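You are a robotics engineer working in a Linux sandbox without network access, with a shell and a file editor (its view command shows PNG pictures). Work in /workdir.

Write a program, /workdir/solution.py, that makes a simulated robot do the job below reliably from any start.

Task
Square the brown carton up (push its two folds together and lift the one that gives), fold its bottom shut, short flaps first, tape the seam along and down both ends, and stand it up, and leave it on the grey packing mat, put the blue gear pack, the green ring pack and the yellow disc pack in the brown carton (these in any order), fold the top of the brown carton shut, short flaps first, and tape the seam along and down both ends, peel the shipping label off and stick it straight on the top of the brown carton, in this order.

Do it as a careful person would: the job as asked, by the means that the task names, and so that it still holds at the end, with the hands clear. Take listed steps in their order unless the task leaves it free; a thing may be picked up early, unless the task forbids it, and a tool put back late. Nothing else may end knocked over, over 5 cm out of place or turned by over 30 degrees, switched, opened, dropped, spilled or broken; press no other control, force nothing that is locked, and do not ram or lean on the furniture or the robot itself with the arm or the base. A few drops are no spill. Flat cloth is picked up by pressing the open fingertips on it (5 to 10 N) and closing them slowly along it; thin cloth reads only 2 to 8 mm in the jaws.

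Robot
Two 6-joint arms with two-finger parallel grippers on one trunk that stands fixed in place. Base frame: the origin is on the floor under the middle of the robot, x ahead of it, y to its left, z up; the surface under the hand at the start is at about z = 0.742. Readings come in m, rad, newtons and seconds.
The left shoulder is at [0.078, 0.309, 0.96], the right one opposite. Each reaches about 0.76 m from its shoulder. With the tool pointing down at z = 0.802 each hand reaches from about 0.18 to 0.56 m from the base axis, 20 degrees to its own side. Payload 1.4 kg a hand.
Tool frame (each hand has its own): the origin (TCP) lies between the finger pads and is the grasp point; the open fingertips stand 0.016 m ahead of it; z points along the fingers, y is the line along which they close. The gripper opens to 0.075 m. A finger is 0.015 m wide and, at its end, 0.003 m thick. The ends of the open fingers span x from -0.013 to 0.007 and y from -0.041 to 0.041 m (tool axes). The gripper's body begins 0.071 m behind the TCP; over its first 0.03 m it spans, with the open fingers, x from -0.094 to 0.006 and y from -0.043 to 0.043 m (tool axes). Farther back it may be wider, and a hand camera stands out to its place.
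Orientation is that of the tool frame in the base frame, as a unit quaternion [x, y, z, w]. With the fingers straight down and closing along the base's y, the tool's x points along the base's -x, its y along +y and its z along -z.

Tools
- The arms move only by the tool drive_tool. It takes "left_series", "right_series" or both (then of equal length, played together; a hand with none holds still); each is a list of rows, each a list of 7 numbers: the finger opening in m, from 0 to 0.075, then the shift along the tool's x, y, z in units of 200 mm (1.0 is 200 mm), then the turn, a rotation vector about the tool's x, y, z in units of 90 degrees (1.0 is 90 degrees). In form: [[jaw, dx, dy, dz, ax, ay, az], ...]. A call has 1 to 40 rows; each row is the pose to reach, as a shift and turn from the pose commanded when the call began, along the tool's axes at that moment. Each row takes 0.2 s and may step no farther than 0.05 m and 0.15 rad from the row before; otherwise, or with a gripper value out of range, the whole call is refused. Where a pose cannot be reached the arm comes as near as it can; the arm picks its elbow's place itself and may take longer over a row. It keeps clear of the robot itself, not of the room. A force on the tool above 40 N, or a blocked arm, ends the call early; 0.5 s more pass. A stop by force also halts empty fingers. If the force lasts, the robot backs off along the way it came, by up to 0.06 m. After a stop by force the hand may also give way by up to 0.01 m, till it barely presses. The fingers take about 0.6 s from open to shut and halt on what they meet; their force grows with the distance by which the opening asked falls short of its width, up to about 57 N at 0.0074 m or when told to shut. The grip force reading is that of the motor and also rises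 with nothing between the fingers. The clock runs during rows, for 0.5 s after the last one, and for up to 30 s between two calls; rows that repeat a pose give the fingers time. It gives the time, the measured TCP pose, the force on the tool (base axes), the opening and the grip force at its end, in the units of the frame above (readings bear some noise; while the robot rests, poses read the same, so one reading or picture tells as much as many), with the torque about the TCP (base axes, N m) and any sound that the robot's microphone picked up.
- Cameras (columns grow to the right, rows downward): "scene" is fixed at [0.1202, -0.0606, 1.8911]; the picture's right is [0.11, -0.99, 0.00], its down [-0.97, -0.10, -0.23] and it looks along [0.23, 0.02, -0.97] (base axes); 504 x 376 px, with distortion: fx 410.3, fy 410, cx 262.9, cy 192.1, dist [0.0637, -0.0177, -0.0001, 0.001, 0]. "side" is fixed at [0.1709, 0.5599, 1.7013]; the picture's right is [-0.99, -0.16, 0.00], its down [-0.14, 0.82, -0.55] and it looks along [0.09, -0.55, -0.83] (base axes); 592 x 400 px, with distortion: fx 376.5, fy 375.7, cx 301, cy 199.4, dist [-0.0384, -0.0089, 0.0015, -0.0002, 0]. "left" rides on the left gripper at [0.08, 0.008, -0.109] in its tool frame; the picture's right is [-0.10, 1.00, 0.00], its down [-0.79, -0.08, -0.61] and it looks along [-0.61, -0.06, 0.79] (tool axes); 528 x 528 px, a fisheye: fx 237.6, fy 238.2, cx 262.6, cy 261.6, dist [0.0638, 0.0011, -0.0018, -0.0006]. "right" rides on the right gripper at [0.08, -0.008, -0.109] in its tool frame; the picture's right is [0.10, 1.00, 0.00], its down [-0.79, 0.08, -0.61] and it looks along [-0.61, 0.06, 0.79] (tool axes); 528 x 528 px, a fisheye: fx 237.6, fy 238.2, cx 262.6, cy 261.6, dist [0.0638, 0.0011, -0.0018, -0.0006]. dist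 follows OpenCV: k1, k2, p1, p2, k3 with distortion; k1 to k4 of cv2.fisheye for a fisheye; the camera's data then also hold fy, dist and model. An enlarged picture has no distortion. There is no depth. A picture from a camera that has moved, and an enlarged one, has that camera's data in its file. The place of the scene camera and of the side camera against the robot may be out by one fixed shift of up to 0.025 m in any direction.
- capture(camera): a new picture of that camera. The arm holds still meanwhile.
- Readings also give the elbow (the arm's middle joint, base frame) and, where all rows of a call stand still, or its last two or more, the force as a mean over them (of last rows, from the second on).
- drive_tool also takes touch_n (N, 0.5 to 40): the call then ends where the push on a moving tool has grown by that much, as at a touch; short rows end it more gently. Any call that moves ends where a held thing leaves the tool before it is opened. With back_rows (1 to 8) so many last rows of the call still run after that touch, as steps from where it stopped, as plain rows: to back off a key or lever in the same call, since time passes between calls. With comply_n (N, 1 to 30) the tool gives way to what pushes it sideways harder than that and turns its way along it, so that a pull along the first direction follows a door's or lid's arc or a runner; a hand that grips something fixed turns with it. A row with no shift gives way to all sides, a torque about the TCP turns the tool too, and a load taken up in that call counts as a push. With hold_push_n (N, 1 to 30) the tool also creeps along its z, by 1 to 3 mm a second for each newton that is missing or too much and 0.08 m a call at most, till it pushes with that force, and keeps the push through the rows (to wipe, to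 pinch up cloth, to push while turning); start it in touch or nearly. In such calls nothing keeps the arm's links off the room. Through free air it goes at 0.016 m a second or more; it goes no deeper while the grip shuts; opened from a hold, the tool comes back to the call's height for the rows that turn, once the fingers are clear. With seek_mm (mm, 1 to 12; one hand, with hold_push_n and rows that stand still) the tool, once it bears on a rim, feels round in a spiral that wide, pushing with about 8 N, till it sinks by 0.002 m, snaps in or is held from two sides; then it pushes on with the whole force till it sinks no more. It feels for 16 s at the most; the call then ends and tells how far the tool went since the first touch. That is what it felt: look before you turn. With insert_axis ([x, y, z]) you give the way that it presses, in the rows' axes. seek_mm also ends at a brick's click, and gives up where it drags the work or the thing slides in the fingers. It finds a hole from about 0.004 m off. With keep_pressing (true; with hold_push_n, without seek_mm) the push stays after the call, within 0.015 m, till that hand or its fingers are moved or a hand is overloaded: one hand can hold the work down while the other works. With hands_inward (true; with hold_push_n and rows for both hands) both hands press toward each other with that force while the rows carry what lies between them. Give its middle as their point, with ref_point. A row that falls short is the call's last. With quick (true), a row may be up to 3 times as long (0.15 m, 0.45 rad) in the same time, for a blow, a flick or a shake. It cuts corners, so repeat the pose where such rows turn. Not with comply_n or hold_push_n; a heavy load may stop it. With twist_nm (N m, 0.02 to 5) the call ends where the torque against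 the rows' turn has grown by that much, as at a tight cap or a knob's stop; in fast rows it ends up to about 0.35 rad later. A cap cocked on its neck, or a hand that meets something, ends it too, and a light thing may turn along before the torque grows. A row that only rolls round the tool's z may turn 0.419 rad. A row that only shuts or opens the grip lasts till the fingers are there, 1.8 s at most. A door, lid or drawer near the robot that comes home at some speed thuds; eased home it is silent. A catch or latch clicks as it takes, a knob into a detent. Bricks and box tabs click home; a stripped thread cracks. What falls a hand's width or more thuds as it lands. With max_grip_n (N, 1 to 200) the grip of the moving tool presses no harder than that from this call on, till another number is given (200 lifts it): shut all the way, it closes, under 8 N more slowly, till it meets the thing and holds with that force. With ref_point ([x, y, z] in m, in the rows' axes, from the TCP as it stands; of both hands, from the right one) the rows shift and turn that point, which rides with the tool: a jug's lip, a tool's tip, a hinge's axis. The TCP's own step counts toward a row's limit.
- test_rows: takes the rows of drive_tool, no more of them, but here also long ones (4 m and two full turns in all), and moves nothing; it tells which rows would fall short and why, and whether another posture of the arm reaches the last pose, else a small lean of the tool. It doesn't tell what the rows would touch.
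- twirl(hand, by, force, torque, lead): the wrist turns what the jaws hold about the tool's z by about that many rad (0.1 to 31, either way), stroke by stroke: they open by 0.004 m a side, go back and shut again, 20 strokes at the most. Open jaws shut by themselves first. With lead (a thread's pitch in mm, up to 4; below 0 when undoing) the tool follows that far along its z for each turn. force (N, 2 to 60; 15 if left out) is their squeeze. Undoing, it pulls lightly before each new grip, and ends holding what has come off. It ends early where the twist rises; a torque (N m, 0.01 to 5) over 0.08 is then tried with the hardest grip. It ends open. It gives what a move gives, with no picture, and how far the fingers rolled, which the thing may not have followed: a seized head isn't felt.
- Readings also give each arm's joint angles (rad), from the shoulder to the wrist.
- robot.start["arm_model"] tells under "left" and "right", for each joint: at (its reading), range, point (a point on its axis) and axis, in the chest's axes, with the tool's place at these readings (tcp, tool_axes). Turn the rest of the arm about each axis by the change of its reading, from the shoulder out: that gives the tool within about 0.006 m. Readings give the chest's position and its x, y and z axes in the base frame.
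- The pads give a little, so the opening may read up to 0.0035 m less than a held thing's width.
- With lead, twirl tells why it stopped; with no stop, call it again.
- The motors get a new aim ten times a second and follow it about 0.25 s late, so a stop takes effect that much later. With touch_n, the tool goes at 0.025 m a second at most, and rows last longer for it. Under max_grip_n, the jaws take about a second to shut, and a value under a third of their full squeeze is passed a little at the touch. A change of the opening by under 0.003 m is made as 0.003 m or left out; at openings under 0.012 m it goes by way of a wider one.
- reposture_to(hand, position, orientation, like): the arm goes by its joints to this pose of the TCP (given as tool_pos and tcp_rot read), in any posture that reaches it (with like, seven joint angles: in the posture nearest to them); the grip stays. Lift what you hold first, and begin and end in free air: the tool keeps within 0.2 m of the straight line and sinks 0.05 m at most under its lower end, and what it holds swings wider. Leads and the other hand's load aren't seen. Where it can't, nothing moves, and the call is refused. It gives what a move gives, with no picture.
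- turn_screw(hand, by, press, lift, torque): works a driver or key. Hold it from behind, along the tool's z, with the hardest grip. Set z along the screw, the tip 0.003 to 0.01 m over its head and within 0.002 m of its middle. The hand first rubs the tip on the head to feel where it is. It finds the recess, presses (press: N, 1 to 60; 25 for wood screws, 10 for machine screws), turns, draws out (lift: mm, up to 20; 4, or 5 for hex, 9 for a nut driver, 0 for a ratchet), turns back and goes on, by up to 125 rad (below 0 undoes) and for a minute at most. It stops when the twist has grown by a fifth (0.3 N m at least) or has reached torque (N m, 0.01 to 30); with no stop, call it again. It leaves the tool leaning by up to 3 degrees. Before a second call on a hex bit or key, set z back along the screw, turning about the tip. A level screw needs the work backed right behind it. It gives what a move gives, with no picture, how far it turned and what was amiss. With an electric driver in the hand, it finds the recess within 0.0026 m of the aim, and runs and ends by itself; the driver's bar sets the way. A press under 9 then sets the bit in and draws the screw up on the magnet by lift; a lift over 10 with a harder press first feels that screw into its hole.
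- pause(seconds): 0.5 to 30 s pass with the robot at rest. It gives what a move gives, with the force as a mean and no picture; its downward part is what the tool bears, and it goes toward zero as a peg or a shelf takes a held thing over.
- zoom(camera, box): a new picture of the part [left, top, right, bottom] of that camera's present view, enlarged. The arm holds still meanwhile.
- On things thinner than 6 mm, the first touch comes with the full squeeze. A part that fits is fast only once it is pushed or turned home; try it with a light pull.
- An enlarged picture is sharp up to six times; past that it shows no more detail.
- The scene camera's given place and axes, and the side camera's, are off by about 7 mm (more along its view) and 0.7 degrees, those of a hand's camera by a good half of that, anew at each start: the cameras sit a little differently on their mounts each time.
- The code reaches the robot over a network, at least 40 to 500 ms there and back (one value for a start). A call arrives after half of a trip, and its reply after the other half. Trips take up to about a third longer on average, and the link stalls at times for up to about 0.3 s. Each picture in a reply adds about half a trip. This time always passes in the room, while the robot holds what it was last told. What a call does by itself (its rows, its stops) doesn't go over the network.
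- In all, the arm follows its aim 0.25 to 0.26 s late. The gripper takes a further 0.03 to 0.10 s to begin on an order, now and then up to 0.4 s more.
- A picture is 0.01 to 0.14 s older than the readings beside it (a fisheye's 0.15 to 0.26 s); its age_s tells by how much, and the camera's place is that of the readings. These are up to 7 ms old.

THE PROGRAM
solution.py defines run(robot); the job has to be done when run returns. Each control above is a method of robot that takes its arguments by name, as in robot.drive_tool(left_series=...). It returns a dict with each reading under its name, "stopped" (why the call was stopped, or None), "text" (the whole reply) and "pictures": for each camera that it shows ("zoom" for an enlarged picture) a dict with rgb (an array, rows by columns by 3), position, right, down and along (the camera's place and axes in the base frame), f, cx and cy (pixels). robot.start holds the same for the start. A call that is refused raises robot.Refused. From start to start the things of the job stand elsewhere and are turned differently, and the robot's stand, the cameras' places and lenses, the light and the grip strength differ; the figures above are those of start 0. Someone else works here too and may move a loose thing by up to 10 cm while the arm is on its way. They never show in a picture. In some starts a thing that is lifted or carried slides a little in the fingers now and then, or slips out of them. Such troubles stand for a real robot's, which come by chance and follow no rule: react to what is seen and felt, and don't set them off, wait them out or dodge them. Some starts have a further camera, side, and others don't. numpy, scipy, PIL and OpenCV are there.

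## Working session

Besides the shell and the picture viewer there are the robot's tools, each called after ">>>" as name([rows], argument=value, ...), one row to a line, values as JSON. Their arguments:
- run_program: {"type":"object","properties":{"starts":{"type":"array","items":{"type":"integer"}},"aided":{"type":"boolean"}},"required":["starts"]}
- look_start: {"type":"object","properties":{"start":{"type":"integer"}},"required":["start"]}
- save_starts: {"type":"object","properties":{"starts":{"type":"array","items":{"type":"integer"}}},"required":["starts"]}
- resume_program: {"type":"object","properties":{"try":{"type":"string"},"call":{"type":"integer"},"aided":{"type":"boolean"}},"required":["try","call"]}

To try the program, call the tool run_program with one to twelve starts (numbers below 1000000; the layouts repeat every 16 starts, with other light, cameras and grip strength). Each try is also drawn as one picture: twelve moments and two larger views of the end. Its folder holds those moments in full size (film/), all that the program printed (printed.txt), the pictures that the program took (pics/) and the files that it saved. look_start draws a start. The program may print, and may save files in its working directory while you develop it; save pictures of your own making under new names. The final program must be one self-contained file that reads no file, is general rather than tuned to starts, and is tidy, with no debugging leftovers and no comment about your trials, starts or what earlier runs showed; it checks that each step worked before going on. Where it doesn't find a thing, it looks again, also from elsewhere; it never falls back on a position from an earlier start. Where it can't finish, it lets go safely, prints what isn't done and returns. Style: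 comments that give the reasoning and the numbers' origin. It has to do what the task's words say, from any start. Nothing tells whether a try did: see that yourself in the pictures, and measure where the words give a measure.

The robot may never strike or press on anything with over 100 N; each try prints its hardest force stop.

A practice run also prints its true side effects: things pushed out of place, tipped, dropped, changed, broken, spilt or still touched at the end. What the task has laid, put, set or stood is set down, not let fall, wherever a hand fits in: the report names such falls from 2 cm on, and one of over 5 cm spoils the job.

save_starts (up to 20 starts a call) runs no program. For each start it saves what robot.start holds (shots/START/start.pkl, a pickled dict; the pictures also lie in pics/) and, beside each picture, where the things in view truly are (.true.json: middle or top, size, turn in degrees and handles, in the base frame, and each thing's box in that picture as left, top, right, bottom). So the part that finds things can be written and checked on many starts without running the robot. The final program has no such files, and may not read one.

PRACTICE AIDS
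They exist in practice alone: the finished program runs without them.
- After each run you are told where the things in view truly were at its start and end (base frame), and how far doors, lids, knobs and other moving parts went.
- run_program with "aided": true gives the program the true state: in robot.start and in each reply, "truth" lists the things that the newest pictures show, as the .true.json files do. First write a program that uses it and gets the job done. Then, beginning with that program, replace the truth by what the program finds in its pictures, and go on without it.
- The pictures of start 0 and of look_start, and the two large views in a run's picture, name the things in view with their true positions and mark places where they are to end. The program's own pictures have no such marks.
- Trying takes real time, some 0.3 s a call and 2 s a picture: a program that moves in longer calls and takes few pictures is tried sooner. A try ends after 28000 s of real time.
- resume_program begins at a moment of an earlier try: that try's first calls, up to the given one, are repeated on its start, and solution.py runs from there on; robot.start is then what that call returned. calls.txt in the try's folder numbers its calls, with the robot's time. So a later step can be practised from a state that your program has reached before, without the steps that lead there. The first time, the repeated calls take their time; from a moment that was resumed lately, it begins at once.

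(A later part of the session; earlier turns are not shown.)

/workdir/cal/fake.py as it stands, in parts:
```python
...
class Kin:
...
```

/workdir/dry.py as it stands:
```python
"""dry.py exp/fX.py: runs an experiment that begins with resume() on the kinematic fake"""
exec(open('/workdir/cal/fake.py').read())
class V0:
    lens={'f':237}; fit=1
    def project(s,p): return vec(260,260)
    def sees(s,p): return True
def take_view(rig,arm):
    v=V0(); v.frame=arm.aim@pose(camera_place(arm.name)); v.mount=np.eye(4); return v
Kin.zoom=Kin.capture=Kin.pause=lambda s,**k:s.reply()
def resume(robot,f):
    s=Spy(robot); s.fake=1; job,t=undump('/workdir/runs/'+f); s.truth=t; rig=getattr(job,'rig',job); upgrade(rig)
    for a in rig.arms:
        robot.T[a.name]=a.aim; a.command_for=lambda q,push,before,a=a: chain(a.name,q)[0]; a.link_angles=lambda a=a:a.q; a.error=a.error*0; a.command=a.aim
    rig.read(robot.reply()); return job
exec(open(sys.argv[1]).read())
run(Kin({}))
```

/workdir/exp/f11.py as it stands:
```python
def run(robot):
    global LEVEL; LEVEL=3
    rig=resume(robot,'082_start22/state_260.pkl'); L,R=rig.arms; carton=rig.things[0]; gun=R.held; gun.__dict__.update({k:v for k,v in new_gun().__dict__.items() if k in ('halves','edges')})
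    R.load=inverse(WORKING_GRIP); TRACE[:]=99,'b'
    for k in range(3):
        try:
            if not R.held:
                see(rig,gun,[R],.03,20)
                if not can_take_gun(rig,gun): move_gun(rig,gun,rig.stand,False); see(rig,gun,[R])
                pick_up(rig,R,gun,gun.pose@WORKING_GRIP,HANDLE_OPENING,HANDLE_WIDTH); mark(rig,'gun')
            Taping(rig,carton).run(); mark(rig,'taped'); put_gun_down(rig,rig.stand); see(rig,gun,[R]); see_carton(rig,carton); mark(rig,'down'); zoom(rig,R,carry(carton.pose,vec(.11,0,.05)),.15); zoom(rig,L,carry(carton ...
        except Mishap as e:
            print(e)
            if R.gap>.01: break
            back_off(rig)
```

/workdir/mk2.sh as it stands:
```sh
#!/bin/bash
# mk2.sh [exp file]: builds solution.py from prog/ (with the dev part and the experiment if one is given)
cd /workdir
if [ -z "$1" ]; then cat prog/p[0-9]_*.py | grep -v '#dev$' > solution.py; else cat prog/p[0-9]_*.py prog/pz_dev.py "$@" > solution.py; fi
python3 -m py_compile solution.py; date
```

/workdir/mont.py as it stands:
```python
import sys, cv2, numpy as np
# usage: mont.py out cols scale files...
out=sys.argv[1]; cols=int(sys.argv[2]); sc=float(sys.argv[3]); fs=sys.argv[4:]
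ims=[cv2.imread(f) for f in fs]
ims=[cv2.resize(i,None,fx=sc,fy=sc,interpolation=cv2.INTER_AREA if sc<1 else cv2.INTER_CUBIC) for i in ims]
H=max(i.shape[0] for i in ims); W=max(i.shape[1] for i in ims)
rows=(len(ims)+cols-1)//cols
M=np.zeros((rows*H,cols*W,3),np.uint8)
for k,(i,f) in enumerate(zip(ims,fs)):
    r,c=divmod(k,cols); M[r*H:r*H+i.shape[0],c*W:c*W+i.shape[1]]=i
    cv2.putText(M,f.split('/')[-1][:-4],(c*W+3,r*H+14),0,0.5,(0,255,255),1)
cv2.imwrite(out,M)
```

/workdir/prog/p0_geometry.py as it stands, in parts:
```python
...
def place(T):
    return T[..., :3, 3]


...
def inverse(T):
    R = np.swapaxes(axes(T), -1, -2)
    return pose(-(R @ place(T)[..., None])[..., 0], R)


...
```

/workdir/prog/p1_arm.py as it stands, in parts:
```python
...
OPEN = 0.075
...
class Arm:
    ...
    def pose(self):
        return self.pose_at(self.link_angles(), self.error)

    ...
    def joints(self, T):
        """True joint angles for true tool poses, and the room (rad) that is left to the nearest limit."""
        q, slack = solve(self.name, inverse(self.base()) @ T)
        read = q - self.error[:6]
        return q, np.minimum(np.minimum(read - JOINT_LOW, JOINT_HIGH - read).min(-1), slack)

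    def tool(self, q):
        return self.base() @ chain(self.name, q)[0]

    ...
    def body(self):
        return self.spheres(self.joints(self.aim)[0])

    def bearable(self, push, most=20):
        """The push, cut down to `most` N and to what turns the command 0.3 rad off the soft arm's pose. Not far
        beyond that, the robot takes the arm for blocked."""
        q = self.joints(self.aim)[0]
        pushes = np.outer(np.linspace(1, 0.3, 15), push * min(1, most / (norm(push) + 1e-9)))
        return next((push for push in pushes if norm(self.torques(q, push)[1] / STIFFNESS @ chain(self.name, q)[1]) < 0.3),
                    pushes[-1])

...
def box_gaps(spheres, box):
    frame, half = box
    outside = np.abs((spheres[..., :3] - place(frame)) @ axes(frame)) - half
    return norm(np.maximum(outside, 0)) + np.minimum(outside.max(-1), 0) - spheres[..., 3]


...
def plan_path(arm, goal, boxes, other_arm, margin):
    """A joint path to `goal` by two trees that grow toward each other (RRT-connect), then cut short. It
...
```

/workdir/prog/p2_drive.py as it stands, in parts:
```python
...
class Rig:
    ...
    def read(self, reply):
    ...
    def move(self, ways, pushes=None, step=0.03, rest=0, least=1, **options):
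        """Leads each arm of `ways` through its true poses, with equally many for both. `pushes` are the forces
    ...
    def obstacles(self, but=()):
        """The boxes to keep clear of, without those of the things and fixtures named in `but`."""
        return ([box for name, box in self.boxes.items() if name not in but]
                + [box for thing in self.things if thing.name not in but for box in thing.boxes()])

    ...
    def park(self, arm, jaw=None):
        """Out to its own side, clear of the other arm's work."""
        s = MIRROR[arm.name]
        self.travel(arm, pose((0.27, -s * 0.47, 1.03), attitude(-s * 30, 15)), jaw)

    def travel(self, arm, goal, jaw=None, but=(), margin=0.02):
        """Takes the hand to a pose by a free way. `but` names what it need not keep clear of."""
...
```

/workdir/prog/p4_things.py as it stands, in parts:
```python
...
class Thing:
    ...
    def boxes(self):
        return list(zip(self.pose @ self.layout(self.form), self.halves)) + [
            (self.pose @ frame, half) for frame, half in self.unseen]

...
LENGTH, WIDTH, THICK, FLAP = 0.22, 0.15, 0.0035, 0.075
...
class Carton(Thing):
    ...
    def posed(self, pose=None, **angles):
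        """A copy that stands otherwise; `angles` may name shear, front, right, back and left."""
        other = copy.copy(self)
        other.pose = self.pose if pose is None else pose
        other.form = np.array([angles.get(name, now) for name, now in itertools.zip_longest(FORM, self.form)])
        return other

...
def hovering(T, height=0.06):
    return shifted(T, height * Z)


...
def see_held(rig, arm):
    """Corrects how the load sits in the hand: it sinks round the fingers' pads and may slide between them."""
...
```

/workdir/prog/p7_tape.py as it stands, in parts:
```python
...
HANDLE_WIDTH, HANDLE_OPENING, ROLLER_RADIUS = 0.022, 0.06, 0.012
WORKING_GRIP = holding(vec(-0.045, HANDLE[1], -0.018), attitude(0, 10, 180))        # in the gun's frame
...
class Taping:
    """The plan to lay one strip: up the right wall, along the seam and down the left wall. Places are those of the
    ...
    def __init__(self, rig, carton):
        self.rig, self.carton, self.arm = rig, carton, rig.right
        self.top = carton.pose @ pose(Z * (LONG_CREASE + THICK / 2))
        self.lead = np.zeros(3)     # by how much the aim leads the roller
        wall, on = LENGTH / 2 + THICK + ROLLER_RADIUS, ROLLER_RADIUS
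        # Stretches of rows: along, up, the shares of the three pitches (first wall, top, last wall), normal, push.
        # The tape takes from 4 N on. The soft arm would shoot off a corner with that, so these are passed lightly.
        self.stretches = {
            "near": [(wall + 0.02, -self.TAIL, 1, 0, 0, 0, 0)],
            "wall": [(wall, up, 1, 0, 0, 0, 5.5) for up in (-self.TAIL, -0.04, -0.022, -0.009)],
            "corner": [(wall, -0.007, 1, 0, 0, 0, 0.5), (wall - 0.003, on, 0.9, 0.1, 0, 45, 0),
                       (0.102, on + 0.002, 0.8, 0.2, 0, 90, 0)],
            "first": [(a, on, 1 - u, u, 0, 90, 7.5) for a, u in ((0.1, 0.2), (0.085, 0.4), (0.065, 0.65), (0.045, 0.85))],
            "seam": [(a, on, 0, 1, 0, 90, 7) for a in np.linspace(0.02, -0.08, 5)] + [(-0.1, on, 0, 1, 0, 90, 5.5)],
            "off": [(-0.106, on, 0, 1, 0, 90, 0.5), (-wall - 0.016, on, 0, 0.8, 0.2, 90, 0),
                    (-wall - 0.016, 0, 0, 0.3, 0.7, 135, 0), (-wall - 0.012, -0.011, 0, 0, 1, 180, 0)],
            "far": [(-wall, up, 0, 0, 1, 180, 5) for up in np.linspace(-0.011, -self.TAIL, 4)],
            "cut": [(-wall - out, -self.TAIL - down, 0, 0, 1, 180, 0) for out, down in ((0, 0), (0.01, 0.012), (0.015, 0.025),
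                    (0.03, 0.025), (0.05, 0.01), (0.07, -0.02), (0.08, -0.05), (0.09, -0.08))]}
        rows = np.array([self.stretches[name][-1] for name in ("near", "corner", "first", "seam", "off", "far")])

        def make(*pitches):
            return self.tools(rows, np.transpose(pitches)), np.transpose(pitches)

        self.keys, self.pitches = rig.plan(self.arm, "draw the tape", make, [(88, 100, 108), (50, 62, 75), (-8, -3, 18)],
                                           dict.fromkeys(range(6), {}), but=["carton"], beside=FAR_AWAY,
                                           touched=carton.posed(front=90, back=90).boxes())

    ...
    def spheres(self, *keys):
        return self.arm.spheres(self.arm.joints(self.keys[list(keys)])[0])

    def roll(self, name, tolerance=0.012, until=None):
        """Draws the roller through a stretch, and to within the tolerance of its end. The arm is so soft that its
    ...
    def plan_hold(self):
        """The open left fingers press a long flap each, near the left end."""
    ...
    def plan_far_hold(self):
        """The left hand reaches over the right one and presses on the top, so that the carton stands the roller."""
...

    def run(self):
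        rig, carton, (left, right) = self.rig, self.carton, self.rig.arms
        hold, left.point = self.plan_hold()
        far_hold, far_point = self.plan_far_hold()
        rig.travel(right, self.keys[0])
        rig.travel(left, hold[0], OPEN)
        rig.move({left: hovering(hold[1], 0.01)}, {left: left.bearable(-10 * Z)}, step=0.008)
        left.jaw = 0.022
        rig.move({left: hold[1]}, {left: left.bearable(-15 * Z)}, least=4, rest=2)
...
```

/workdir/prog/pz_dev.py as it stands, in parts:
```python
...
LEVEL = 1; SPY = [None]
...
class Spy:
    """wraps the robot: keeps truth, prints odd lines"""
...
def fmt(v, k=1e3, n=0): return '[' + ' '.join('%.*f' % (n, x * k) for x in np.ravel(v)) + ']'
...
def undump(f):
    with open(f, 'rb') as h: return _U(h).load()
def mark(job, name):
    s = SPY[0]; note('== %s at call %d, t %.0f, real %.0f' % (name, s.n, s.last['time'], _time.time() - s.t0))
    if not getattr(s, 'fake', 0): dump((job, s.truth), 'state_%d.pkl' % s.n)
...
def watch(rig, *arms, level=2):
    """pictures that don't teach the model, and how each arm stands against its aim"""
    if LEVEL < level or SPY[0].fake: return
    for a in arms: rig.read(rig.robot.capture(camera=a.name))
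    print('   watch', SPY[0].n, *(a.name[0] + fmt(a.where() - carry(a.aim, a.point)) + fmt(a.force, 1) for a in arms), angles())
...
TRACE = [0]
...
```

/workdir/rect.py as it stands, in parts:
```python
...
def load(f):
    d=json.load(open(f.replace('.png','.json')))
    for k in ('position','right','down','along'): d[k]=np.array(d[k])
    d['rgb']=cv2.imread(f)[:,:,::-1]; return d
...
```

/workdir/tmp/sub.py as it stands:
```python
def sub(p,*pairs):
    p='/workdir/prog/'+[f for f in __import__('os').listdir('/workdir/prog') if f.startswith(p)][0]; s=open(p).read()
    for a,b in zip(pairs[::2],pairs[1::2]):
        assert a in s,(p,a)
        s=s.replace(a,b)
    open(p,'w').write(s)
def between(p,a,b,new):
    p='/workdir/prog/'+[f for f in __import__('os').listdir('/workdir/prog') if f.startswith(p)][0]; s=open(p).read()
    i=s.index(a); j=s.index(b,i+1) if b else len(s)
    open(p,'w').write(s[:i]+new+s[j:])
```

```bash
cd /workdir; ls runs/090_start22/pics | grep png | tail -12 | tr '\n' ' '; cat lastm.sh; python3 mont.py tmp/a.png 3 0.85 $(ls runs/090_start22/pics/*.png | tail -6)
```

```text
314_right.png 345_right.png 354_left.png 355_right.png 369_right.png 379_right.png 381_left.png 383_right.png 384_right.png 385_zoom.png 386_left.png 387_zoom.png #!/bin/bash
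# lastm.sh cols scale [glob] [sed range]: montage of the newest run's own pictures -> tmp/a.png
d=$(ls -d /workdir/runs/* | sort -V | tail -1); cd $d/pics
python3 /workdir/mont.py /workdir/tmp/a.png $1 $2 $(ls ${3:-*.png} | grep -v '^000' | sed -n "${4:-p}")
```

View /workdir/tmp/a.png

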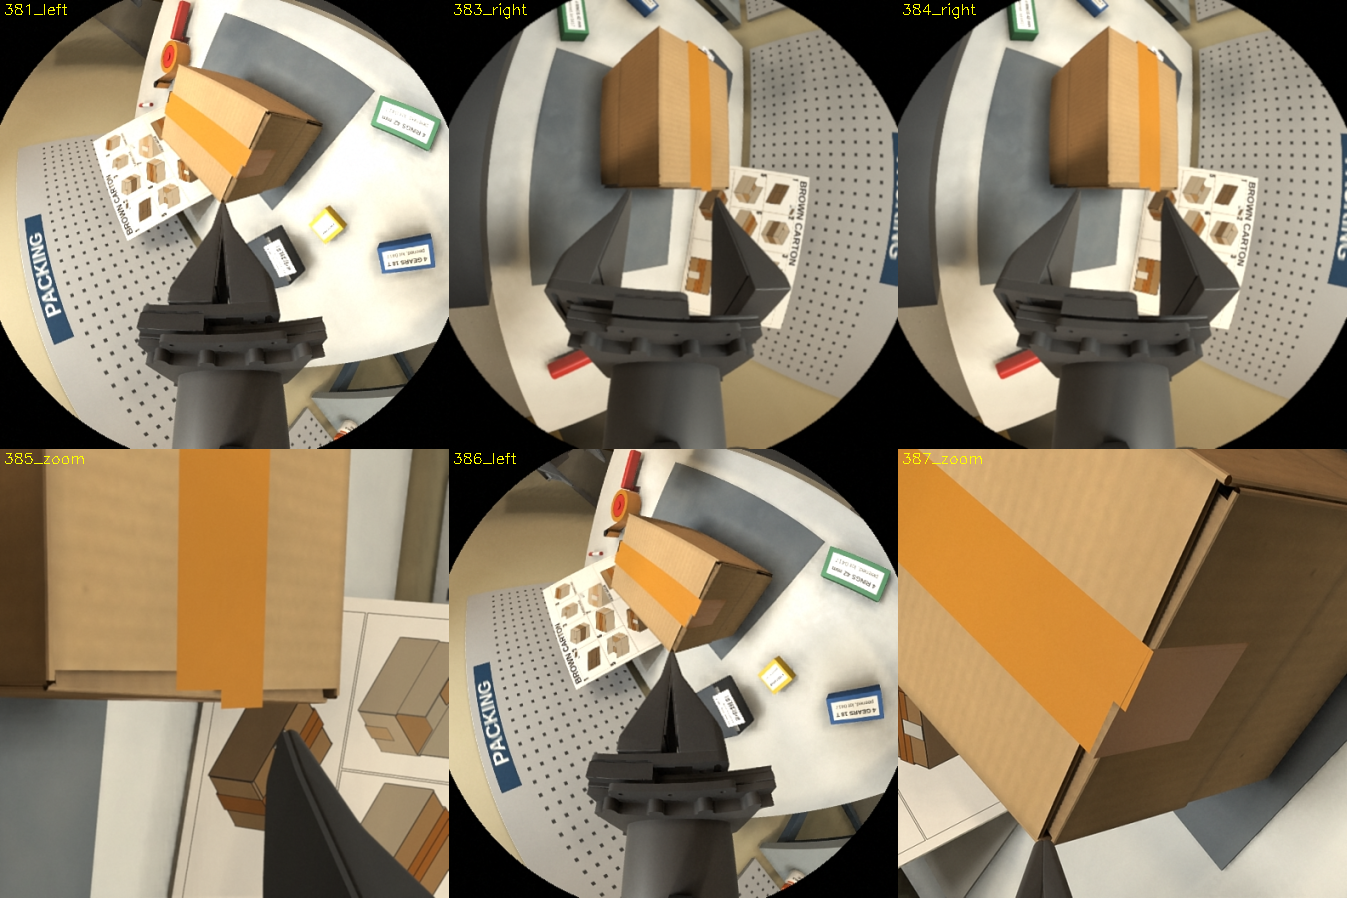

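```bash
cd /workdir; cat > tmp/e.py <<'EOF'
exec(open('/workdir/tmp/sub.py').read())
between('p7','    def run(self):',None,'''    def begin(self):
        rig, carton, (left, right) = self.rig, self.carton, self.rig.arms
        hold, left.point = self.plan_hold()
        rig.travel(right, self.keys[0])
        rig.travel(left, hold[0], OPEN)
        rig.move({left: hovering(hold[1], 0.01)}, {left: left.bearable(-10 * Z)}, step=0.008)
        left.jaw = 0.022
        rig.move({left: hold[1]}, {left: left.bearable(-15 * Z)}, least=4, rest=2)
        carton.form = carton.posed(front=90, back=90).form
        watch(rig, left)  #dev
        see_held(rig, right)
        self.roll("near", 0.004)
        self.roll("wall")
        self.roll("corner", 0.004)
        self.roll("first")
        rig.move({left: [hold[1], hovering(hold[1], 0.015), hovering(hold[1], 0.02) @ pose(-0.03 * Z)]},
                 {left: np.zeros((3, 3))}, least=2)
        rig.park(left)
        mark(rig, 'first')  #dev

    def finish(self):
        rig, left = self.rig, self.rig.left
        self.roll("seam", 0.007)
        self.roll("off", 0.005)
        hold, left.point = self.plan_far_hold()
        rig.travel(left, hold[0], 0)
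        rig.move({left: hold[1]}, step=0.01)
        rig.move({left: hold[1]}, {left: left.bearable(-11 * Z)}, least=3, rest=1)
        self.roll("far", 0.008)
        self.roll("lift")
        rig.move({left: hold[::-1]}, {left: np.zeros((2, 3))}, least=2)
        rig.park(left)
        mark(rig, 'far')  #dev
''')
sub('p7','''            "cut": [(-wall - out''','''            "lift": [(-wall, -self.TAIL, 0, 0, 1, 180, 0), (-wall - 0.006, -self.TAIL - 0.006, 0, 0, 1, 180, 0)],
            "cut": [(-wall - out''')
EOF
python3 tmp/e.py; cat > exp/f13.py <<'EOF'

def run(robot):
    global LEVEL; LEVEL=1
    rig=resume(robot,'090_start22/state_283.pkl'); L,R=rig.arms; carton=rig.things[0]; TRACE[:]=99,'b'
    t=Taping(rig,carton); t.finish(); w=LENGTH/2+THICK+ROLLER_RADIUS
    t.stretches['cut']=[(-w-o,-.058-d,0,u,1-u,180,0) for o,d,u in ((.006,.015,0),(.006,.028,0),(.006,.028,.15),(.006,.028,.3),(.008,.028,.45),(.01,.028,.6),(.015,.028,.75),(.02,.028,.9),(.03,.028,1),(.04,.02,1),(.05,.01,1),(.06,0,1))]
    print(t.pitches); t.roll('cut',until='snap')
EOF
./mk2.sh exp/f13.py; python3 dry.py exp/f13.py | tail -3
```

```text
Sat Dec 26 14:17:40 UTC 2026
== far at call 21, t 0, real 1
[101.2026  61.3806   2.7945]
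```

>>> resume_program(try="090_start22", call=283, aided=true)

```text
start 22: the program crashed; ended at 467 s after 1 calls; force stops 0; side effects: none; picture: runs/091_start22/film.png
truly, at the start (base frame, m): grey packing mat top [0.385, -0.25, 0.742], turned -90.0 degrees; blue gear pack middle [0.365, 0.194, 0.754], turned -23.0 degrees; brown carton inside top [0.38, -0.178, 0.82], turned -172.0 degrees; green ring pack middle [0.233, 0.035, 0.755], turned -68.0 degrees; yellow disc pack middle [0.452, 0.069, 0.754], turned 3.0 degrees; shipping label middle [0.55, 0.064, 0.815], turned -101.0 degrees; brown carton left wall middle [0.42, -0.217, 0.75], turned to 2.0 degrees (shut 90.0, open 0.0); brown carton left bottom flap middle [0.409, -0.133, 0.75], turned to 0.0 degrees (shut 90.0, open 0.0); brown carton left top flap middle [0.432, -0.302, 0.75], turned to 0.0 degrees (shut 90.0, open 0.0); brown carton front bottom flap middle [0.374, -0.134, 0.744], turned to 0.0 degrees (shut 90.0, open 0.0); brown carton front top flap middle [0.397, -0.31, 0.744], turned to 0.0 degrees (shut 90.0, open 0.0); brown carton back wall middle [0.237, -0.242, 0.753], turned to 178.0 degrees (shut 90.0, open 0.0); brown carton back bottom flap middle [0.225, -0.154, 0.753], turned to 0.0 degrees (shut 90.0, open 0.0); brown carton back top flap middle [0.249, -0.33, 0.753], turned to 0.0 degrees (shut 90.0, open 0.0); brown carton right bottom flap middle [0.191, -0.163, 0.746], turned to -0.0 degrees (shut 90.0, open 0.0); leaflet middle [0.707, -0.406, 0.873], turned -94.0 degrees
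truly, at the end (base frame, m): brown carton middle [0.343, -0.175, 0.868], turned -83.0 degrees; blue gear pack middle [0.365, 0.194, 0.754], turned -23.0 degrees; brown carton inside top [0.42, -0.166, 0.913], turned -83.0 degrees; green ring pack middle [0.233, 0.035, 0.755], turned -68.0 degrees; yellow disc pack middle [0.452, 0.069, 0.754], turned 3.0 degrees; shipping label middle [0.55, 0.064, 0.815], turned -101.0 degrees; brown carton right bottom flap middle [0.431, -0.243, 0.907], turned to 102.4 degrees (shut 90.0, open 0.0); brown carton right wall middle [0.434, -0.28, 0.868], turned to 87.4 degrees (shut 90.0, open 0.0); leaflet middle [0.712, -0.406, 0.873], turned -95.0 degrees; brown carton back bottom flap middle [0.466, -0.167, 0.942], turned to 53.4 degrees (shut 90.0, open 0.0); brown carton front bottom flap middle [0.374, -0.171, 0.942], turned to 53.4 degrees (shut 90.0, open 0.0); red tape gun middle [0.515, -0.572, 0.77], turned 109.0 degrees; brown carton back wall middle [0.497, -0.163, 0.868], turned to 92.6 degrees (shut 90.0, open 0.0); brown carton right top flap middle [0.433, -0.28, 0.784], turned to 0.1 degrees (shut 90.0, open 0.0)
truly, parts that move: brown carton left wall turns from 90 (shut) to 0 (open) degrees: 2 at the start, 2 to 87.4 on the way, 87.4 at the end; brown carton left bottom flap turns from 90 (shut) to 0 (open) degrees: 0 at the start, 0 to 102.4 on the way, 102.3 at the end; brown carton left top flap turns from 90 (shut) to 0 (open) degrees: 0 at the start, 0 to 1.1 on the way, 1.1 at the end; brown carton front bottom flap turns from 90 (shut) to 0 (open) degrees: 0 at the start, 0 to 90.6 on the way, 53.4 at the end; brown carton front top flap turns from 90 (shut) to 0 (open) degrees: 0 at the start, 0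 to 2.4 on the way, 0.3 at the end; brown carton back wall turns from 90 (shut) to 0 (open) degrees: 178 at the start, 92.6 to 178 on the way, 92.6 at the end; brown carton back bottom flap turns from 90 (shut) to 0 (open) degrees: 0 at the start, 0 to 90.6 on the way, 53.4 at the end; brown carton back top flap turns from 90 (shut) to 0 (open) degrees: 0 at the start, 0 to 3.4 on the way, 2.3 at the end
   >> 284 ["right hand out of reach, approached as far as the arm can: row 1 (row 1: the arm can't take that pose from this posture; short by 0.005 m and 0.0 rad)"]
Traceback (most recent call last):
  File "solution.py", line 2016, in run
    t=Taping(rig,carton); t.finish(); w=LENGTH/2+THICK+ROLLER_RADIUS
                          ~~~~~~~~^^
  File "solution.py", line 1868, in finish
    self.roll("seam", 0.007)
    ~~~~~~~~~^^^^^^^^^^^^^^^
  File "solution.py", line 1808, in roll
    rig.move({arm: shifted(T, along @ self.lead)}, {arm: -row[6] * normal}, step=0.008, least=2, rest=1)
    ~~~~~~~~^^^^^^^^^^^^^^^^^^^^^^^^^^^^^^^^^^^^^^^^^^^^^^^^^^^^^^^^^^^^^^^^^^^^^^^^^^^^^^^^^^^^^^^^^^^^
  File "solution.py", line 513, in move
    self.send(commands, rest, options)
    ~~~~~~~~~^^^^^^^^^^^^^^^^^^^^^^^^^
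  File "solution.py", line 538, in send
    raise Mishap(f"a move was cut short ({reply['stopped'] or 'out of reach'})")
<run_path>.Mishap: a move was cut short (out of reach)
```

```bash
cd /workdir; ls runs/082_start22 runs/091_start22; for r in 080 081 082 083 084 085 086; do echo $r; grep -h "left the tool\|thud\|>>" runs/${r}_start22/printed.txt | cut -c1-250 | head -3; done; sed -n '305,318p' runs/090_start22/calls.txt | cut -c1-200; python3 - <<'EOF'
import json,glob
for r in ('080','081','082','083','084','085','086','087','090','091'):
    o=[]
    for f in sorted(glob.glob('/workdir/runs/%s_start22/pics/*.true.json'%r)):
        for t in json.load(open(f)):
            if t['name']=='leaflet': o.append((f.split('/')[-1][:3],t.get('centre'),t['yaw']))
    print(r,o[:1],o[-1:])
EOF
```

```text
runs/082_start22:
calls.txt
film
film.png
look_251.pkl
look_254.pkl
look_260.pkl
pics
printed.txt
solution.py
state_260.pkl

runs/091_start22:
calls.txt
film
film.png
printed.txt
solution.py
080
081
082
   >> 265 ['stopped in row 8 (right hand): the held thing left the tool; the commanded pose is now the measured one']
<run_path>.Mishap: a move was cut short (stopped in row 8 (right hand): the held thing left the tool; the commanded pose is now the measured one)
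083
084
   >> 265 ['stopped in row 15 (right hand): the held thing left the tool; the commanded pose is now the measured one']
a move was cut short (stopped in row 15 (right hand): the held thing left the tool; the commanded pose is now the measured one) [412 -560 914]
085
086
   >> 385 ['right hand out of reach, approached as far as the arm can: row 2 (row 2: the arm would meet the other arm; short by 0.017 m and 0.07 rad)']
305 506.6 s capture
306 507.9 s drive_tool
307 509.3 s drive_tool
308 510.5 s drive_tool
309 511.7 s drive_tool
310 513.3 s drive_tool
311 515.1 s drive_tool
312 516.9 s drive_tool
313 518.7 s drive_tool
314 527.0 s drive_tool
315 536.8 s drive_tool
316 545.5 s drive_tool
317 548.5 s drive_tool
318 548.6 s capture
080 [] []
081 [] []
082 [] []
083 [] []
084 [] []
085 [] []
086 [] []
087 [] []
090 [] []
091 [] []
```

```bash
cd /workdir; cat > tmp/g1.py <<'EOF'
exec(open('/workdir/cal/fake.py').read())
src=open('/workdir/dry.py').read(); exec(src[src.index('class V0'):src.index("exec(open(sys.argv")])
rig=resume(Kin({}),'082_start22/state_260.pkl'); L,R=rig.arms; carton=rig.things[0]; R.load=inverse(WORKING_GRIP)
print(SPY[0].truth['leaflet']); print(fmt(place(rig.mat)))
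t=Taping(rig,carton); q=R.joints(t.keys[0])[0]
path=plan_path(R,q,rig.obstacles(),L.body(),.02)
for a,b in zip(path,path[1:]):
    print('seg',fmt(b-a,1,2))
    for qq in np.linspace(a,b,int(np.abs(b-a).max()/.2)+2)[1:]:
        T=R.tool(qq); sp=R.spheres(qq); G=T@R.load
        print(fmt(place(T)),'gx',fmt(G[:3,0],1,2),'gz',fmt(G[:3,2],1,2),'leaf %.0f'%(box_gaps(sp,rig.boxes['leaflet']).min()*1e3),'table %.0f'%(box_gaps(sp,rig.boxes['table']).min()*1e3),'maxx',fmt(sp[sp[:,0].argmax(),:3]))
EOF
python3 tmp/g1.py; sed -n '258,268p' runs/090_start22/calls.txt
```

```text
{'name': 'leaflet', 'centre': [0.712, -0.406, 0.873], 'size': [0.42, 0.193, 0.265], 'yaw': -95.0, 'tilt': 0, 'foot_top_z': [0.74, 1.005]}
[384 -249 742]
seg [0.00 -0.00 -0.00 -0.00 0.00 -0.00]
[324 -616 810] gx [0.99 0.17 0.00] gz [-0.00 0.00 1.00] leaf 74 table 39 maxx [516 -617 796]
seg [0.33 -0.57 0.36 -0.62 -0.10 -1.19]
[349 -604 836] gx [0.91 0.41 0.04] gz [-0.10 0.14 0.98] leaf 81 table 63 maxx [536 -558 836]
[369 -588 863] gx [0.78 0.62 0.01] gz [-0.22 0.26 0.94] leaf 95 table 78 maxx [540 -498 863]
[387 -571 889] gx [0.61 0.79 -0.07] gz [-0.35 0.35 0.87] leaf 111 table 88 maxx [531 -444 879]
[401 -553 914] gx [0.43 0.88 -0.20] gz [-0.49 0.42 0.77] leaf 128 table 94 maxx [514 -400 885]
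[413 -534 939] gx [0.26 0.89 -0.37] gz [-0.62 0.45 0.65] leaf 142 table 100 maxx [494 -370 881]
[422 -516 964] gx [0.11 0.82 -0.56] gz [-0.73 0.44 0.51] leaf 153 table 107 maxx [475 -354 873]
seg [0.00 -0.00 0.00 -0.00 -0.00 -0.00]
[422 -516 965] gx [0.11 0.82 -0.56] gz [-0.74 0.44 0.51] leaf 153 table 107 maxx [474 -354 873]
seg [0.24 -0.27 0.21 -0.35 -0.19 -0.59]
[435 -480 989] gx [-0.02 0.69 -0.72] gz [-0.87 0.35 0.36] leaf 162 table 110 maxx [459 -333 867]
[443 -444 1013] gx [-0.08 0.50 -0.86] gz [-0.95 0.21 0.21] leaf 166 table 105 maxx [458 -448 1014]
[447 -408 1039] gx [-0.05 0.27 -0.96] gz [-1.00 0.05 0.06] leaf 165 table 107 maxx [462 -408 1041]
seg [0.05 -0.04 0.04 -0.04 -0.08 -0.11]
[445 -379 1047] gx [-0.02 0.16 -0.99] gz [-1.00 -0.10 0.01] leaf 167 table 109 maxx [460 -380 1050]
seg [0.00 0.00 0.00 0.00 -0.02 -0.01]
[444 -374 1046] gx [-0.03 0.16 -0.99] gz [-0.99 -0.12 0.01] leaf 169 table 107 maxx [459 -375 1049]
258 415.0 s drive_tool
259 416.9 s drive_tool
260 416.9 s capture
261 426.4 s drive_tool
262 427.4 s drive_tool
263 433.4 s drive_tool
264 435.4 s drive_tool
265 437.3 s drive_tool
266 437.4 s capture
267 437.5 s capture
268 439.3 s drive_tool
```

```bash
cd /workdir; cat > tmp/g2.py <<'EOF'
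exec(open('/workdir/cal/fake.py').read())
import glob,re
Spy(Kin({}))
for f in sorted(glob.glob('/workdir/runs/0[6-9]*_start22/*.pkl'),key=lambda f:(f.split('/')[-2],int(re.findall(r'\d+',f)[-1]))):
    try:
        d=undump(f); t=d['truth'] if isinstance(d,dict) else d[1]; l=t['leaflet']; print(f[14:17],f.split('/')[-1][:-4],l['centre'][0],l['yaw'],end=' | ')
    except Exception as e: pass
EOF
python3 tmp/g2.py
```

```text
061 views 0.707 -94.0 | 063 state_27 0.707 -94.0 | 064 look_27 0.707 -94.0 | 064 state_27 0.707 -94.0 | 064 look_41 0.718 -97.0 | 064 look_55 0.718 -97.0 | 064 state_66 0.719 -97.0 | 064 look_66 0.719 -97.0 | 064 state_88 0.719 -97.0 | 064 look_88 0.719 -97.0 | 066 look_27 0.707 -94.0 | 066 state_27 0.707 -94.0 | 066 look_40 0.714 -96.0 | 066 look_55 0.714 -96.0 | 066 state_55 0.714 -96.0 | 066 look_74 0.714 -96.0 | 066 state_74 0.714 -96.0 | 066 state_87 0.714 -96.0 | 066 look_87 0.714 -96.0 | 067 look_27 0.707 -94.0 | 067 state_27 0.707 -94.0 | 067 look_40 0.712 -95.0 | 067 state_54 0.712 -95.0 | 067 look_54 0.712 -95.0 | 067 state_73 0.712 -95.0 | 067 look_73 0.712 -95.0 | 067 state_88 0.712 -95.0 | 067 look_88 0.712 -95.0 | 070 state_52 0.707 -94.0 | 072 state_65 0.707 -94.0 | 075 look_107 0.712 -95.0 | 075 state_107 0.712 -95.0 | 077 state_150 0.712 -95.0 | 077 look_150 0.712 -95.0 | 078 look_219 0.712 -95.0 | 078 state_219 0.712 -95.0 | 079 look_133 0.712 -95.0 | 079 state_133 0.712 -95.0 | 079 state_184 0.712 -95.0 | 079 look_184 0.712 -95.0 | 080 look_208 0.712 -95.0 | 080 state_208 0.712 -95.0 | 080 state_232 0.712 -95.0 | 080 look_232 0.712 -95.0 | 081 look_217 0.712 -95.0 | 081 state_217 0.712 -95.0 | 081 look_249 0.712 -95.0 | 081 state_249 0.712 -95.0 | 082 look_251 0.712 -95.0 | 082 look_254 0.712 -95.0 | 082 look_260 0.712 -95.0 | 082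 state_260 0.712 -95.0 | 083 look_272 0.712 -95.0 | 085 look_263 0.712 -95.0 | 085 look_265 0.712 -95.0 | 085 look_267 0.712 -95.0 | 085 look_269 0.712 -95.0 | 085 look_271 0.712 -95.0 | 085 look_273 0.712 -95.0 | 085 look_275 0.712 -95.0 | 085 look_277 0.712 -95.0 | 085 look_279 0.712 -95.0 | 085 look_281 0.712 -95.0 | 085 look_283 0.712 -95.0 | 085 look_285 0.712 -95.0 | 085 look_287 0.712 -95.0 | 085 look_289 0.712 -95.0 | 086 look_267 0.712 -95.0 | 086 state_327 0.712 -95.0 | 087 look_267 0.712 -95.0 | 087 state_297 0.712 -95.0 | 090 look_267 0.712 -95.0 | 090 state_283 0.712 -95.0 | 090 state_314 0.712 -95.0 | 090 look_318 0.712 -95.0 | 090 look_327 0.712 -95.0 | 090 state_331 0.712 -95.0 | 090 look_331 0.712 -95.0 | 
```

```bash
cd /workdir; sed -i 's#090_start22/state_283#087_start22/state_297#' exp/f13.py; ./mk2.sh exp/f13.py
```

```text
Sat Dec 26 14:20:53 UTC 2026
```

>>> resume_program(try="087_start22", call=297, aided=true)

```text
start 22: the program ran to its end; ended at 533 s after 33 calls; force stops 0; side effects: pk gun is still touched; picture: runs/092_start22/film.png
truly, at the start (base frame, m): grey packing mat top [0.385, -0.25, 0.742], turned -90.0 degrees; blue gear pack middle [0.365, 0.194, 0.754], turned -23.0 degrees; brown carton inside top [0.38, -0.178, 0.82], turned -172.0 degrees; green ring pack middle [0.233, 0.035, 0.755], turned -68.0 degrees; yellow disc pack middle [0.452, 0.069, 0.754], turned 3.0 degrees; shipping label middle [0.55, 0.064, 0.815], turned -101.0 degrees; brown carton left wall middle [0.42, -0.217, 0.75], turned to 2.0 degrees (shut 90.0, open 0.0); brown carton left bottom flap middle [0.409, -0.133, 0.75], turned to 0.0 degrees (shut 90.0, open 0.0); brown carton left top flap middle [0.432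, -0.302, 0.75], turned to 0.0 degrees (shut 90.0, open 0.0); brown carton front bottom flap middle [0.374, -0.134, 0.744], turned to 0.0 degrees (shut 90.0, open 0.0); brown carton front top flap middle [0.397, -0.31, 0.744], turned to 0.0 degrees (shut 90.0, open 0.0); brown carton back wall middle [0.237, -0.242, 0.753], turned to 178.0 degrees (shut 90.0, open 0.0); brown carton back bottom flap middle [0.225, -0.154, 0.753], turned to 0.0 degrees (shut 90.0, open 0.0); brown carton back top flap middle [0.249, -0.33, 0.753], turned to 0.0 degrees (shut 90.0, open 0.0); brown carton right bottom flap middle [0.191, -0.163, 0.746], turned to -0.0 degrees (shut 90.0, open 0.0); leaflet middle [0.707, -0.406, 0.873], turned -94.0 degrees
truly, at the end (base frame, m): brown carton middle [0.342, -0.18, 0.868], turned -82.0 degrees; grey packing mat top [0.385, -0.25, 0.742], turned -90.0 degrees; blue gear pack middle [0.365, 0.194, 0.754], turned -23.0 degrees; brown carton inside top [0.418, -0.17, 0.913], turned -82.0 degrees; green ring pack middle [0.233, 0.035, 0.755], turned -68.0 degrees; shipping label middle [0.55, 0.064, 0.815], turned -101.0 degrees; red tape gun middle [0.392, 0.032, 1.009], turned -85.0 degrees; brown carton left bottom flap middle [0.408, -0.099, 0.907], turned to 102.3 degrees (shut 90.0, open 0.0); brown carton left wall middle [0.404, -0.062, 0.868], turned to 87.4 degrees (shut 90.0, open 0.0); brown carton front bottom flap middle [0.38, -0.175, 0.919], turned to 90.6 degrees (shut 90.0, open 0.0); brown carton back bottom flap middle [0.458, -0.171, 0.919], turned to 90.5 degrees (shut 90.0, open 0.0); brown carton left top flap middle [0.404, -0.063, 0.784], turned to 1.0 degrees (shut 90.0, open 0.0); brown carton back wall middle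 [0.495, -0.166, 0.868], turned to 92.6 degrees (shut 90.0, open 0.0); brown carton right bottom flap middle [0.43, -0.247, 0.907], turned to 102.4 degrees (shut 90.0, open 0.0); label feeder middle [0.609, 0.053, 0.777], turned -101.0 degrees; brown carton front top flap middle [0.343, -0.18, 0.78], turned to 1.1 degrees (shut 90.0, open 0.0)
truly, parts that move: brown carton left wall turns from 90 (shut) to 0 (open) degrees: 2 at the start, 2 to 87.4 on the way, 87.4 at the end; brown carton left bottom flap turns from 90 (shut) to 0 (open) degrees: 0 at the start, 0 to 102.4 on the way, 102.3 at the end; brown carton left top flap turns from 90 (shut) to 0 (open) degrees: 0 at the start, 0 to 1.1 on the way, 1 at the end; brown carton front bottom flap turns from 90 (shut) to 0 (open) degrees: 0 at the start, 0 to 90.6 on the way, 90.6 at the end; brown carton front top flap turns from 90 (shut) to 0 (open) degrees: 0 at the start, 0 to 1.1 on the way, 1.1 at the end; brown carton back wall turns from 90 (shut) to 0 (open) degrees: 178 at the start, 92.6 to 178 on the way, 92.6 at the end; brown carton back bottom flap turns from 90 (shut) to 0 (open) degrees: 0 at the start, 0 to 90.6 on the way, 90.5 at the end; brown carton back top flap turns from 90 (shut) to 0 (open) degrees: 0 at the start, 0 to 3.4 on the way, 3.4 at the end
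    298 seam [20 12] [4 -1 -1] [-3 1 0] rip 
    299 seam [-5 12] [4 -0 -1] [-5 1 0] rip 
    300 seam [-30 12] [1 -1 -1] [-5 1 0] rip 
    301 seam [-55 12] [3 -2 -1] [-7 3 0] rip 
    302 seam [-80 12] [-0 -0 -1] [-7 3 0] rip 
    303 seam [-100 12] [-3 1 -2] [-5 2 0] rip 
    304 off [-106 12] [-8 0 -3] [-0 2 0]  
    305 off [-141 12] [-3 3 -0] [2 1 0]  
    306 off [-141 0] [-2 2 -3] [3 -1 2]  
    307 off [-137 -11] [3 -1 -4] [1 -0 4]  
    311 far [-125 -11] [0 2 -3] [0 -2 6] rip 
    312 far [-125 -27] [1 1 2] [0 -3 5] rip 
    313 far [-125 -42] [1 -2 -3] [0 -2 6] rip 
    314 far [-126 -58] [1 -7 4] [0 3 4] rip 
    315 lift [-126 -58] [-1 2 3] [1 1 2]  
    316 lift [-131 -64] [-0 -1 -1] [1 2 3]  
== far at call 318, t 516, real 98
[100.9241  62.1675   1.8464]
    319 cut [-131 -73] [-2 -0 -3] [2 2 5]  
    320 cut [-131 -86] [-1 -0 4] [2 2 2]  
    321 cut [-132 -86] [2 1 -1] [1 1 3]  
    322 cut [-131 -86] [0 1 -0] [1 1 3]  
    323 cut [-133 -86] [0 0 -1] [0 0 3]  
    324 cut [-135 -86] [-1 1 1] [1 -0 3]  
    325 cut [-140 -86] [-1 0 -0] [1 -0 3]  
    326 cut [-145 -86] [0 -1 -0] [1 0 3]  
    327 cut [-155 -86] [-1 0 0] [2 0 3]  
    328 cut [-165 -78] [-5 -0 2] [5 0 2]  
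    329 cut [-175 -68] [-1 -1 2] [5 1 1]  
    330 cut [-185 -58] [0 1 0] [5 -0 1]
```

```bash
cd /workdir; tail -32 runs/055_start19/solution.py | cut -c1-220; cut -c1-170 runs/055_start19/printed.txt | tail -22; grep -A6 'def gun_pose' src/geo0.py | cut -c1-200
```

```text
    H=lambda t,lift=0: hook(C,s,R,t,zh,a0,d=.024,lift=lift)[0]; _,b.at[h],inw,nu=hook(C,s,R,0,zh,a0)
    def F(t):
        n=math.radians(min(nu,90-t)); f=.38/(.075*math.sin(math.radians(t+nu))) if t<90-nu else 7.5
        return f*(inw*math.sin(n)-Z*math.cos(n))
    k='fl' if h=='left' else 'fr_'
    b.go(**{h:H(0,.04)},quiet=True); b.go(**{h:H(0,.002)},step=.01,hold=1,quiet=True); b.go(**{k:F(0)*.7},n=2,quiet=True)
    for ths in ((5,15,30),(45,60),(75,92)):
        b.go(**{h:[H(t) for t in ths],k:[F(t) for t in ths]},step=0.008,hold=1)
        if look: see(b); b.cap('side')
    b.go(**{h:[H(70),H(45,.005),H(35,.035)],k:[-Z*3,Z*0,Z*0]},quiet=True); see(b)
def roll(b, a, z, ph, nd, N, k=(1,1), n=3, say=True):
    """roller to (a,z) in the box frame; nd: surface normal's angle from +a toward up; N push"""
    C=b.mem['C']; A,B=C[:3,0],C[:3,1]; nn=A*math.cos(math.radians(nd))+Z*math.sin(math.radians(nd)); t=np.cross(nn,B)
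    D=b.mem.setdefault('D',np.zeros(3)); p=app(C,V(a,0,z))
    r=b.go(right=gun_pose(p,-A,ph)@b.mem['Tg'],fr_=D-nn*N+t*b.mem.get('pull',0),n=n,step=.008,quiet=True)
    e=app(b.T['right'],b.at['right'])-p; q=app(inv(C),p+e)
    D-=110*(k[0]*t*(e@t)+k[1]*B*(e@B))+(110*nn*(e@nn) if N==0 else 0)
    er=np.degrees(logR(b.T['right'][:3,:3]@b.des['right'][:3,:3].T))@C[:3,:3]
    if say: print('  roll %.0f %.0f p%.0f ->'%(a*1e3,z*1e3,ph),(q*1e3).round(),'rot',er.round(),'D',(D@C[:3,:3]).round(1),'felt',(b.felt('right')@C[:3,:3]).round())
    return q

def run(robot):
    b = Bot(robot); b.cap('scene')
    C=b.mem['C']; yaw=-77; A, B = C[:3, 0], C[:3, 1]; P=lambda a,bb,z: app(C,V(a,bb,z)); Tg=b.mem['Tg']
    b.go(left=[put(P(-.35,-.02,.22),ori(yaw+45,55,0)),put(P(-.30,-.07,.12),ori(yaw+20,60,0))],quiet=True,jl=.075); b.cap('left')
    def look(a=-.13,z=.16,cam='left'): b.zoom_at(cam,P(a,0,z),.2)
    b.mem['pull']=0; b.mem['D']=V(0,0,1.)
    for a,z,ph in ((-.16,.19,80),(-.155,.17,65),(-.148,.145,62),(-.14,.135,62),(-.14,.135,72),(-.14,.135,82),(-.14,.135,90),(-.14,.135,97)):
        roll(b,a,z,ph,90,0,n=4)
        if z<.16: look()
    see(b)
    roll(b,-.16,.15,90,90,0); look(); roll(b,-.18,.2,80,90,0); look();roll(b,-.18,.28,80,90,0); look(); see(b); b.zoom_at('side',P(-.11,0,.16),.25)
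resumed 285.6 0.023482930036286917 /workdir/runs/052_start19/state.pkl 284.6
  roll -160 190 p80 -> [-163.    1.  189.] rot [0. 1. 0.] D [ 0.4 -0.1  1.1] felt [ 0. -1.  2.]
  roll -155 170 p65 -> [-151.   -2.  169.] rot [-0. -0. -0.] D [-0.1  0.1  1.2] felt [-0. -1.  2.]
  roll -148 145 p62 -> [-149.    2.  152.] rot [ 0.  1. -0.] D [ 0.1 -0.1  0.4] felt [-0. -0.  2.]
  roll -140 135 p62 -> [-139.   -2.  134.] rot [-1. -0.  0.] D [-0.1  0.1  0.6] felt [-0. -0.  1.]
  roll -140 135 p72 -> [-141.    2.  135.] rot [ 0. -0. -0.] D [-0.  -0.2  0.5] felt [-0. -0.  1.]
  roll -140 135 p82 -> [-142.    3.  136.] rot [ 0.  0. -0.] D [ 0.3 -0.5  0.5] felt [ 0. -1.  1.]
   >> ['heard: snap']
  roll -140 135 p90 -> [-145.    6.  143.] rot [1. 1. 0.] D [ 0.9 -1.1 -0.3] felt [ 0. -1.  0.]
  roll -140 135 p97 -> [-148.    7.  148.] rot [1. 1. 1.] D [ 1.7 -1.8 -1.7] felt [ 1.  0. -2.]
    ang lb=96 fb=90 bb=90 rb=91 lt=1 ft=0 rt=-0 bt=2 lw=87 bw=93 rw=87
    carton [0.388, -0.163, 0.868] -77.0 90 [0.818, 0.919]
  roll -160 150 p90 -> [-148.  -13.  135.] rot [-3. -3.  1.] D [ 0.4 -0.3 -0.1] felt [ 1. -0. -2.]
  roll -180 200 p80 -> [-172.   -7.  191.] rot [-1. -1. -0.] D [-0.4  0.4  0.9] felt [ 0. -1.  1.]
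  roll -180 280 p80 -> [-184.    7.  287.] rot [ 2.  1. -0.] D [-0.  -0.4  0.1] felt [-0. -1.  0.]
    ang lb=96 fb=90 bb=90 rb=91 lt=1 ft=0 rt=-0 bt=2 lw=87 bw=93 rw=87
    carton [0.388, -0.163, 0.868] -77.0 90 [0.818, 0.919]
def gun_pose(p, t, pitch):
    c, s = math.cos(math.radians(pitch)), math.sin(math.radians(pitch))
    u = -t * c - Z * s; v = -t * s + Z * c; R = np.column_stack([u, v, np.cross(u, v)])
    return pose(p - R @ ROLLER, R)
def glide(b, h, T, n=8, **kw):
    qa, qb = ik(h, b.des[h])[0], ik(h, T)[0]
    return b.go(**{h: [fk(h, qa + (qb - qa) * u) for u in np.linspace(0, 1, n + 1)[1:]]}, **kw)
```

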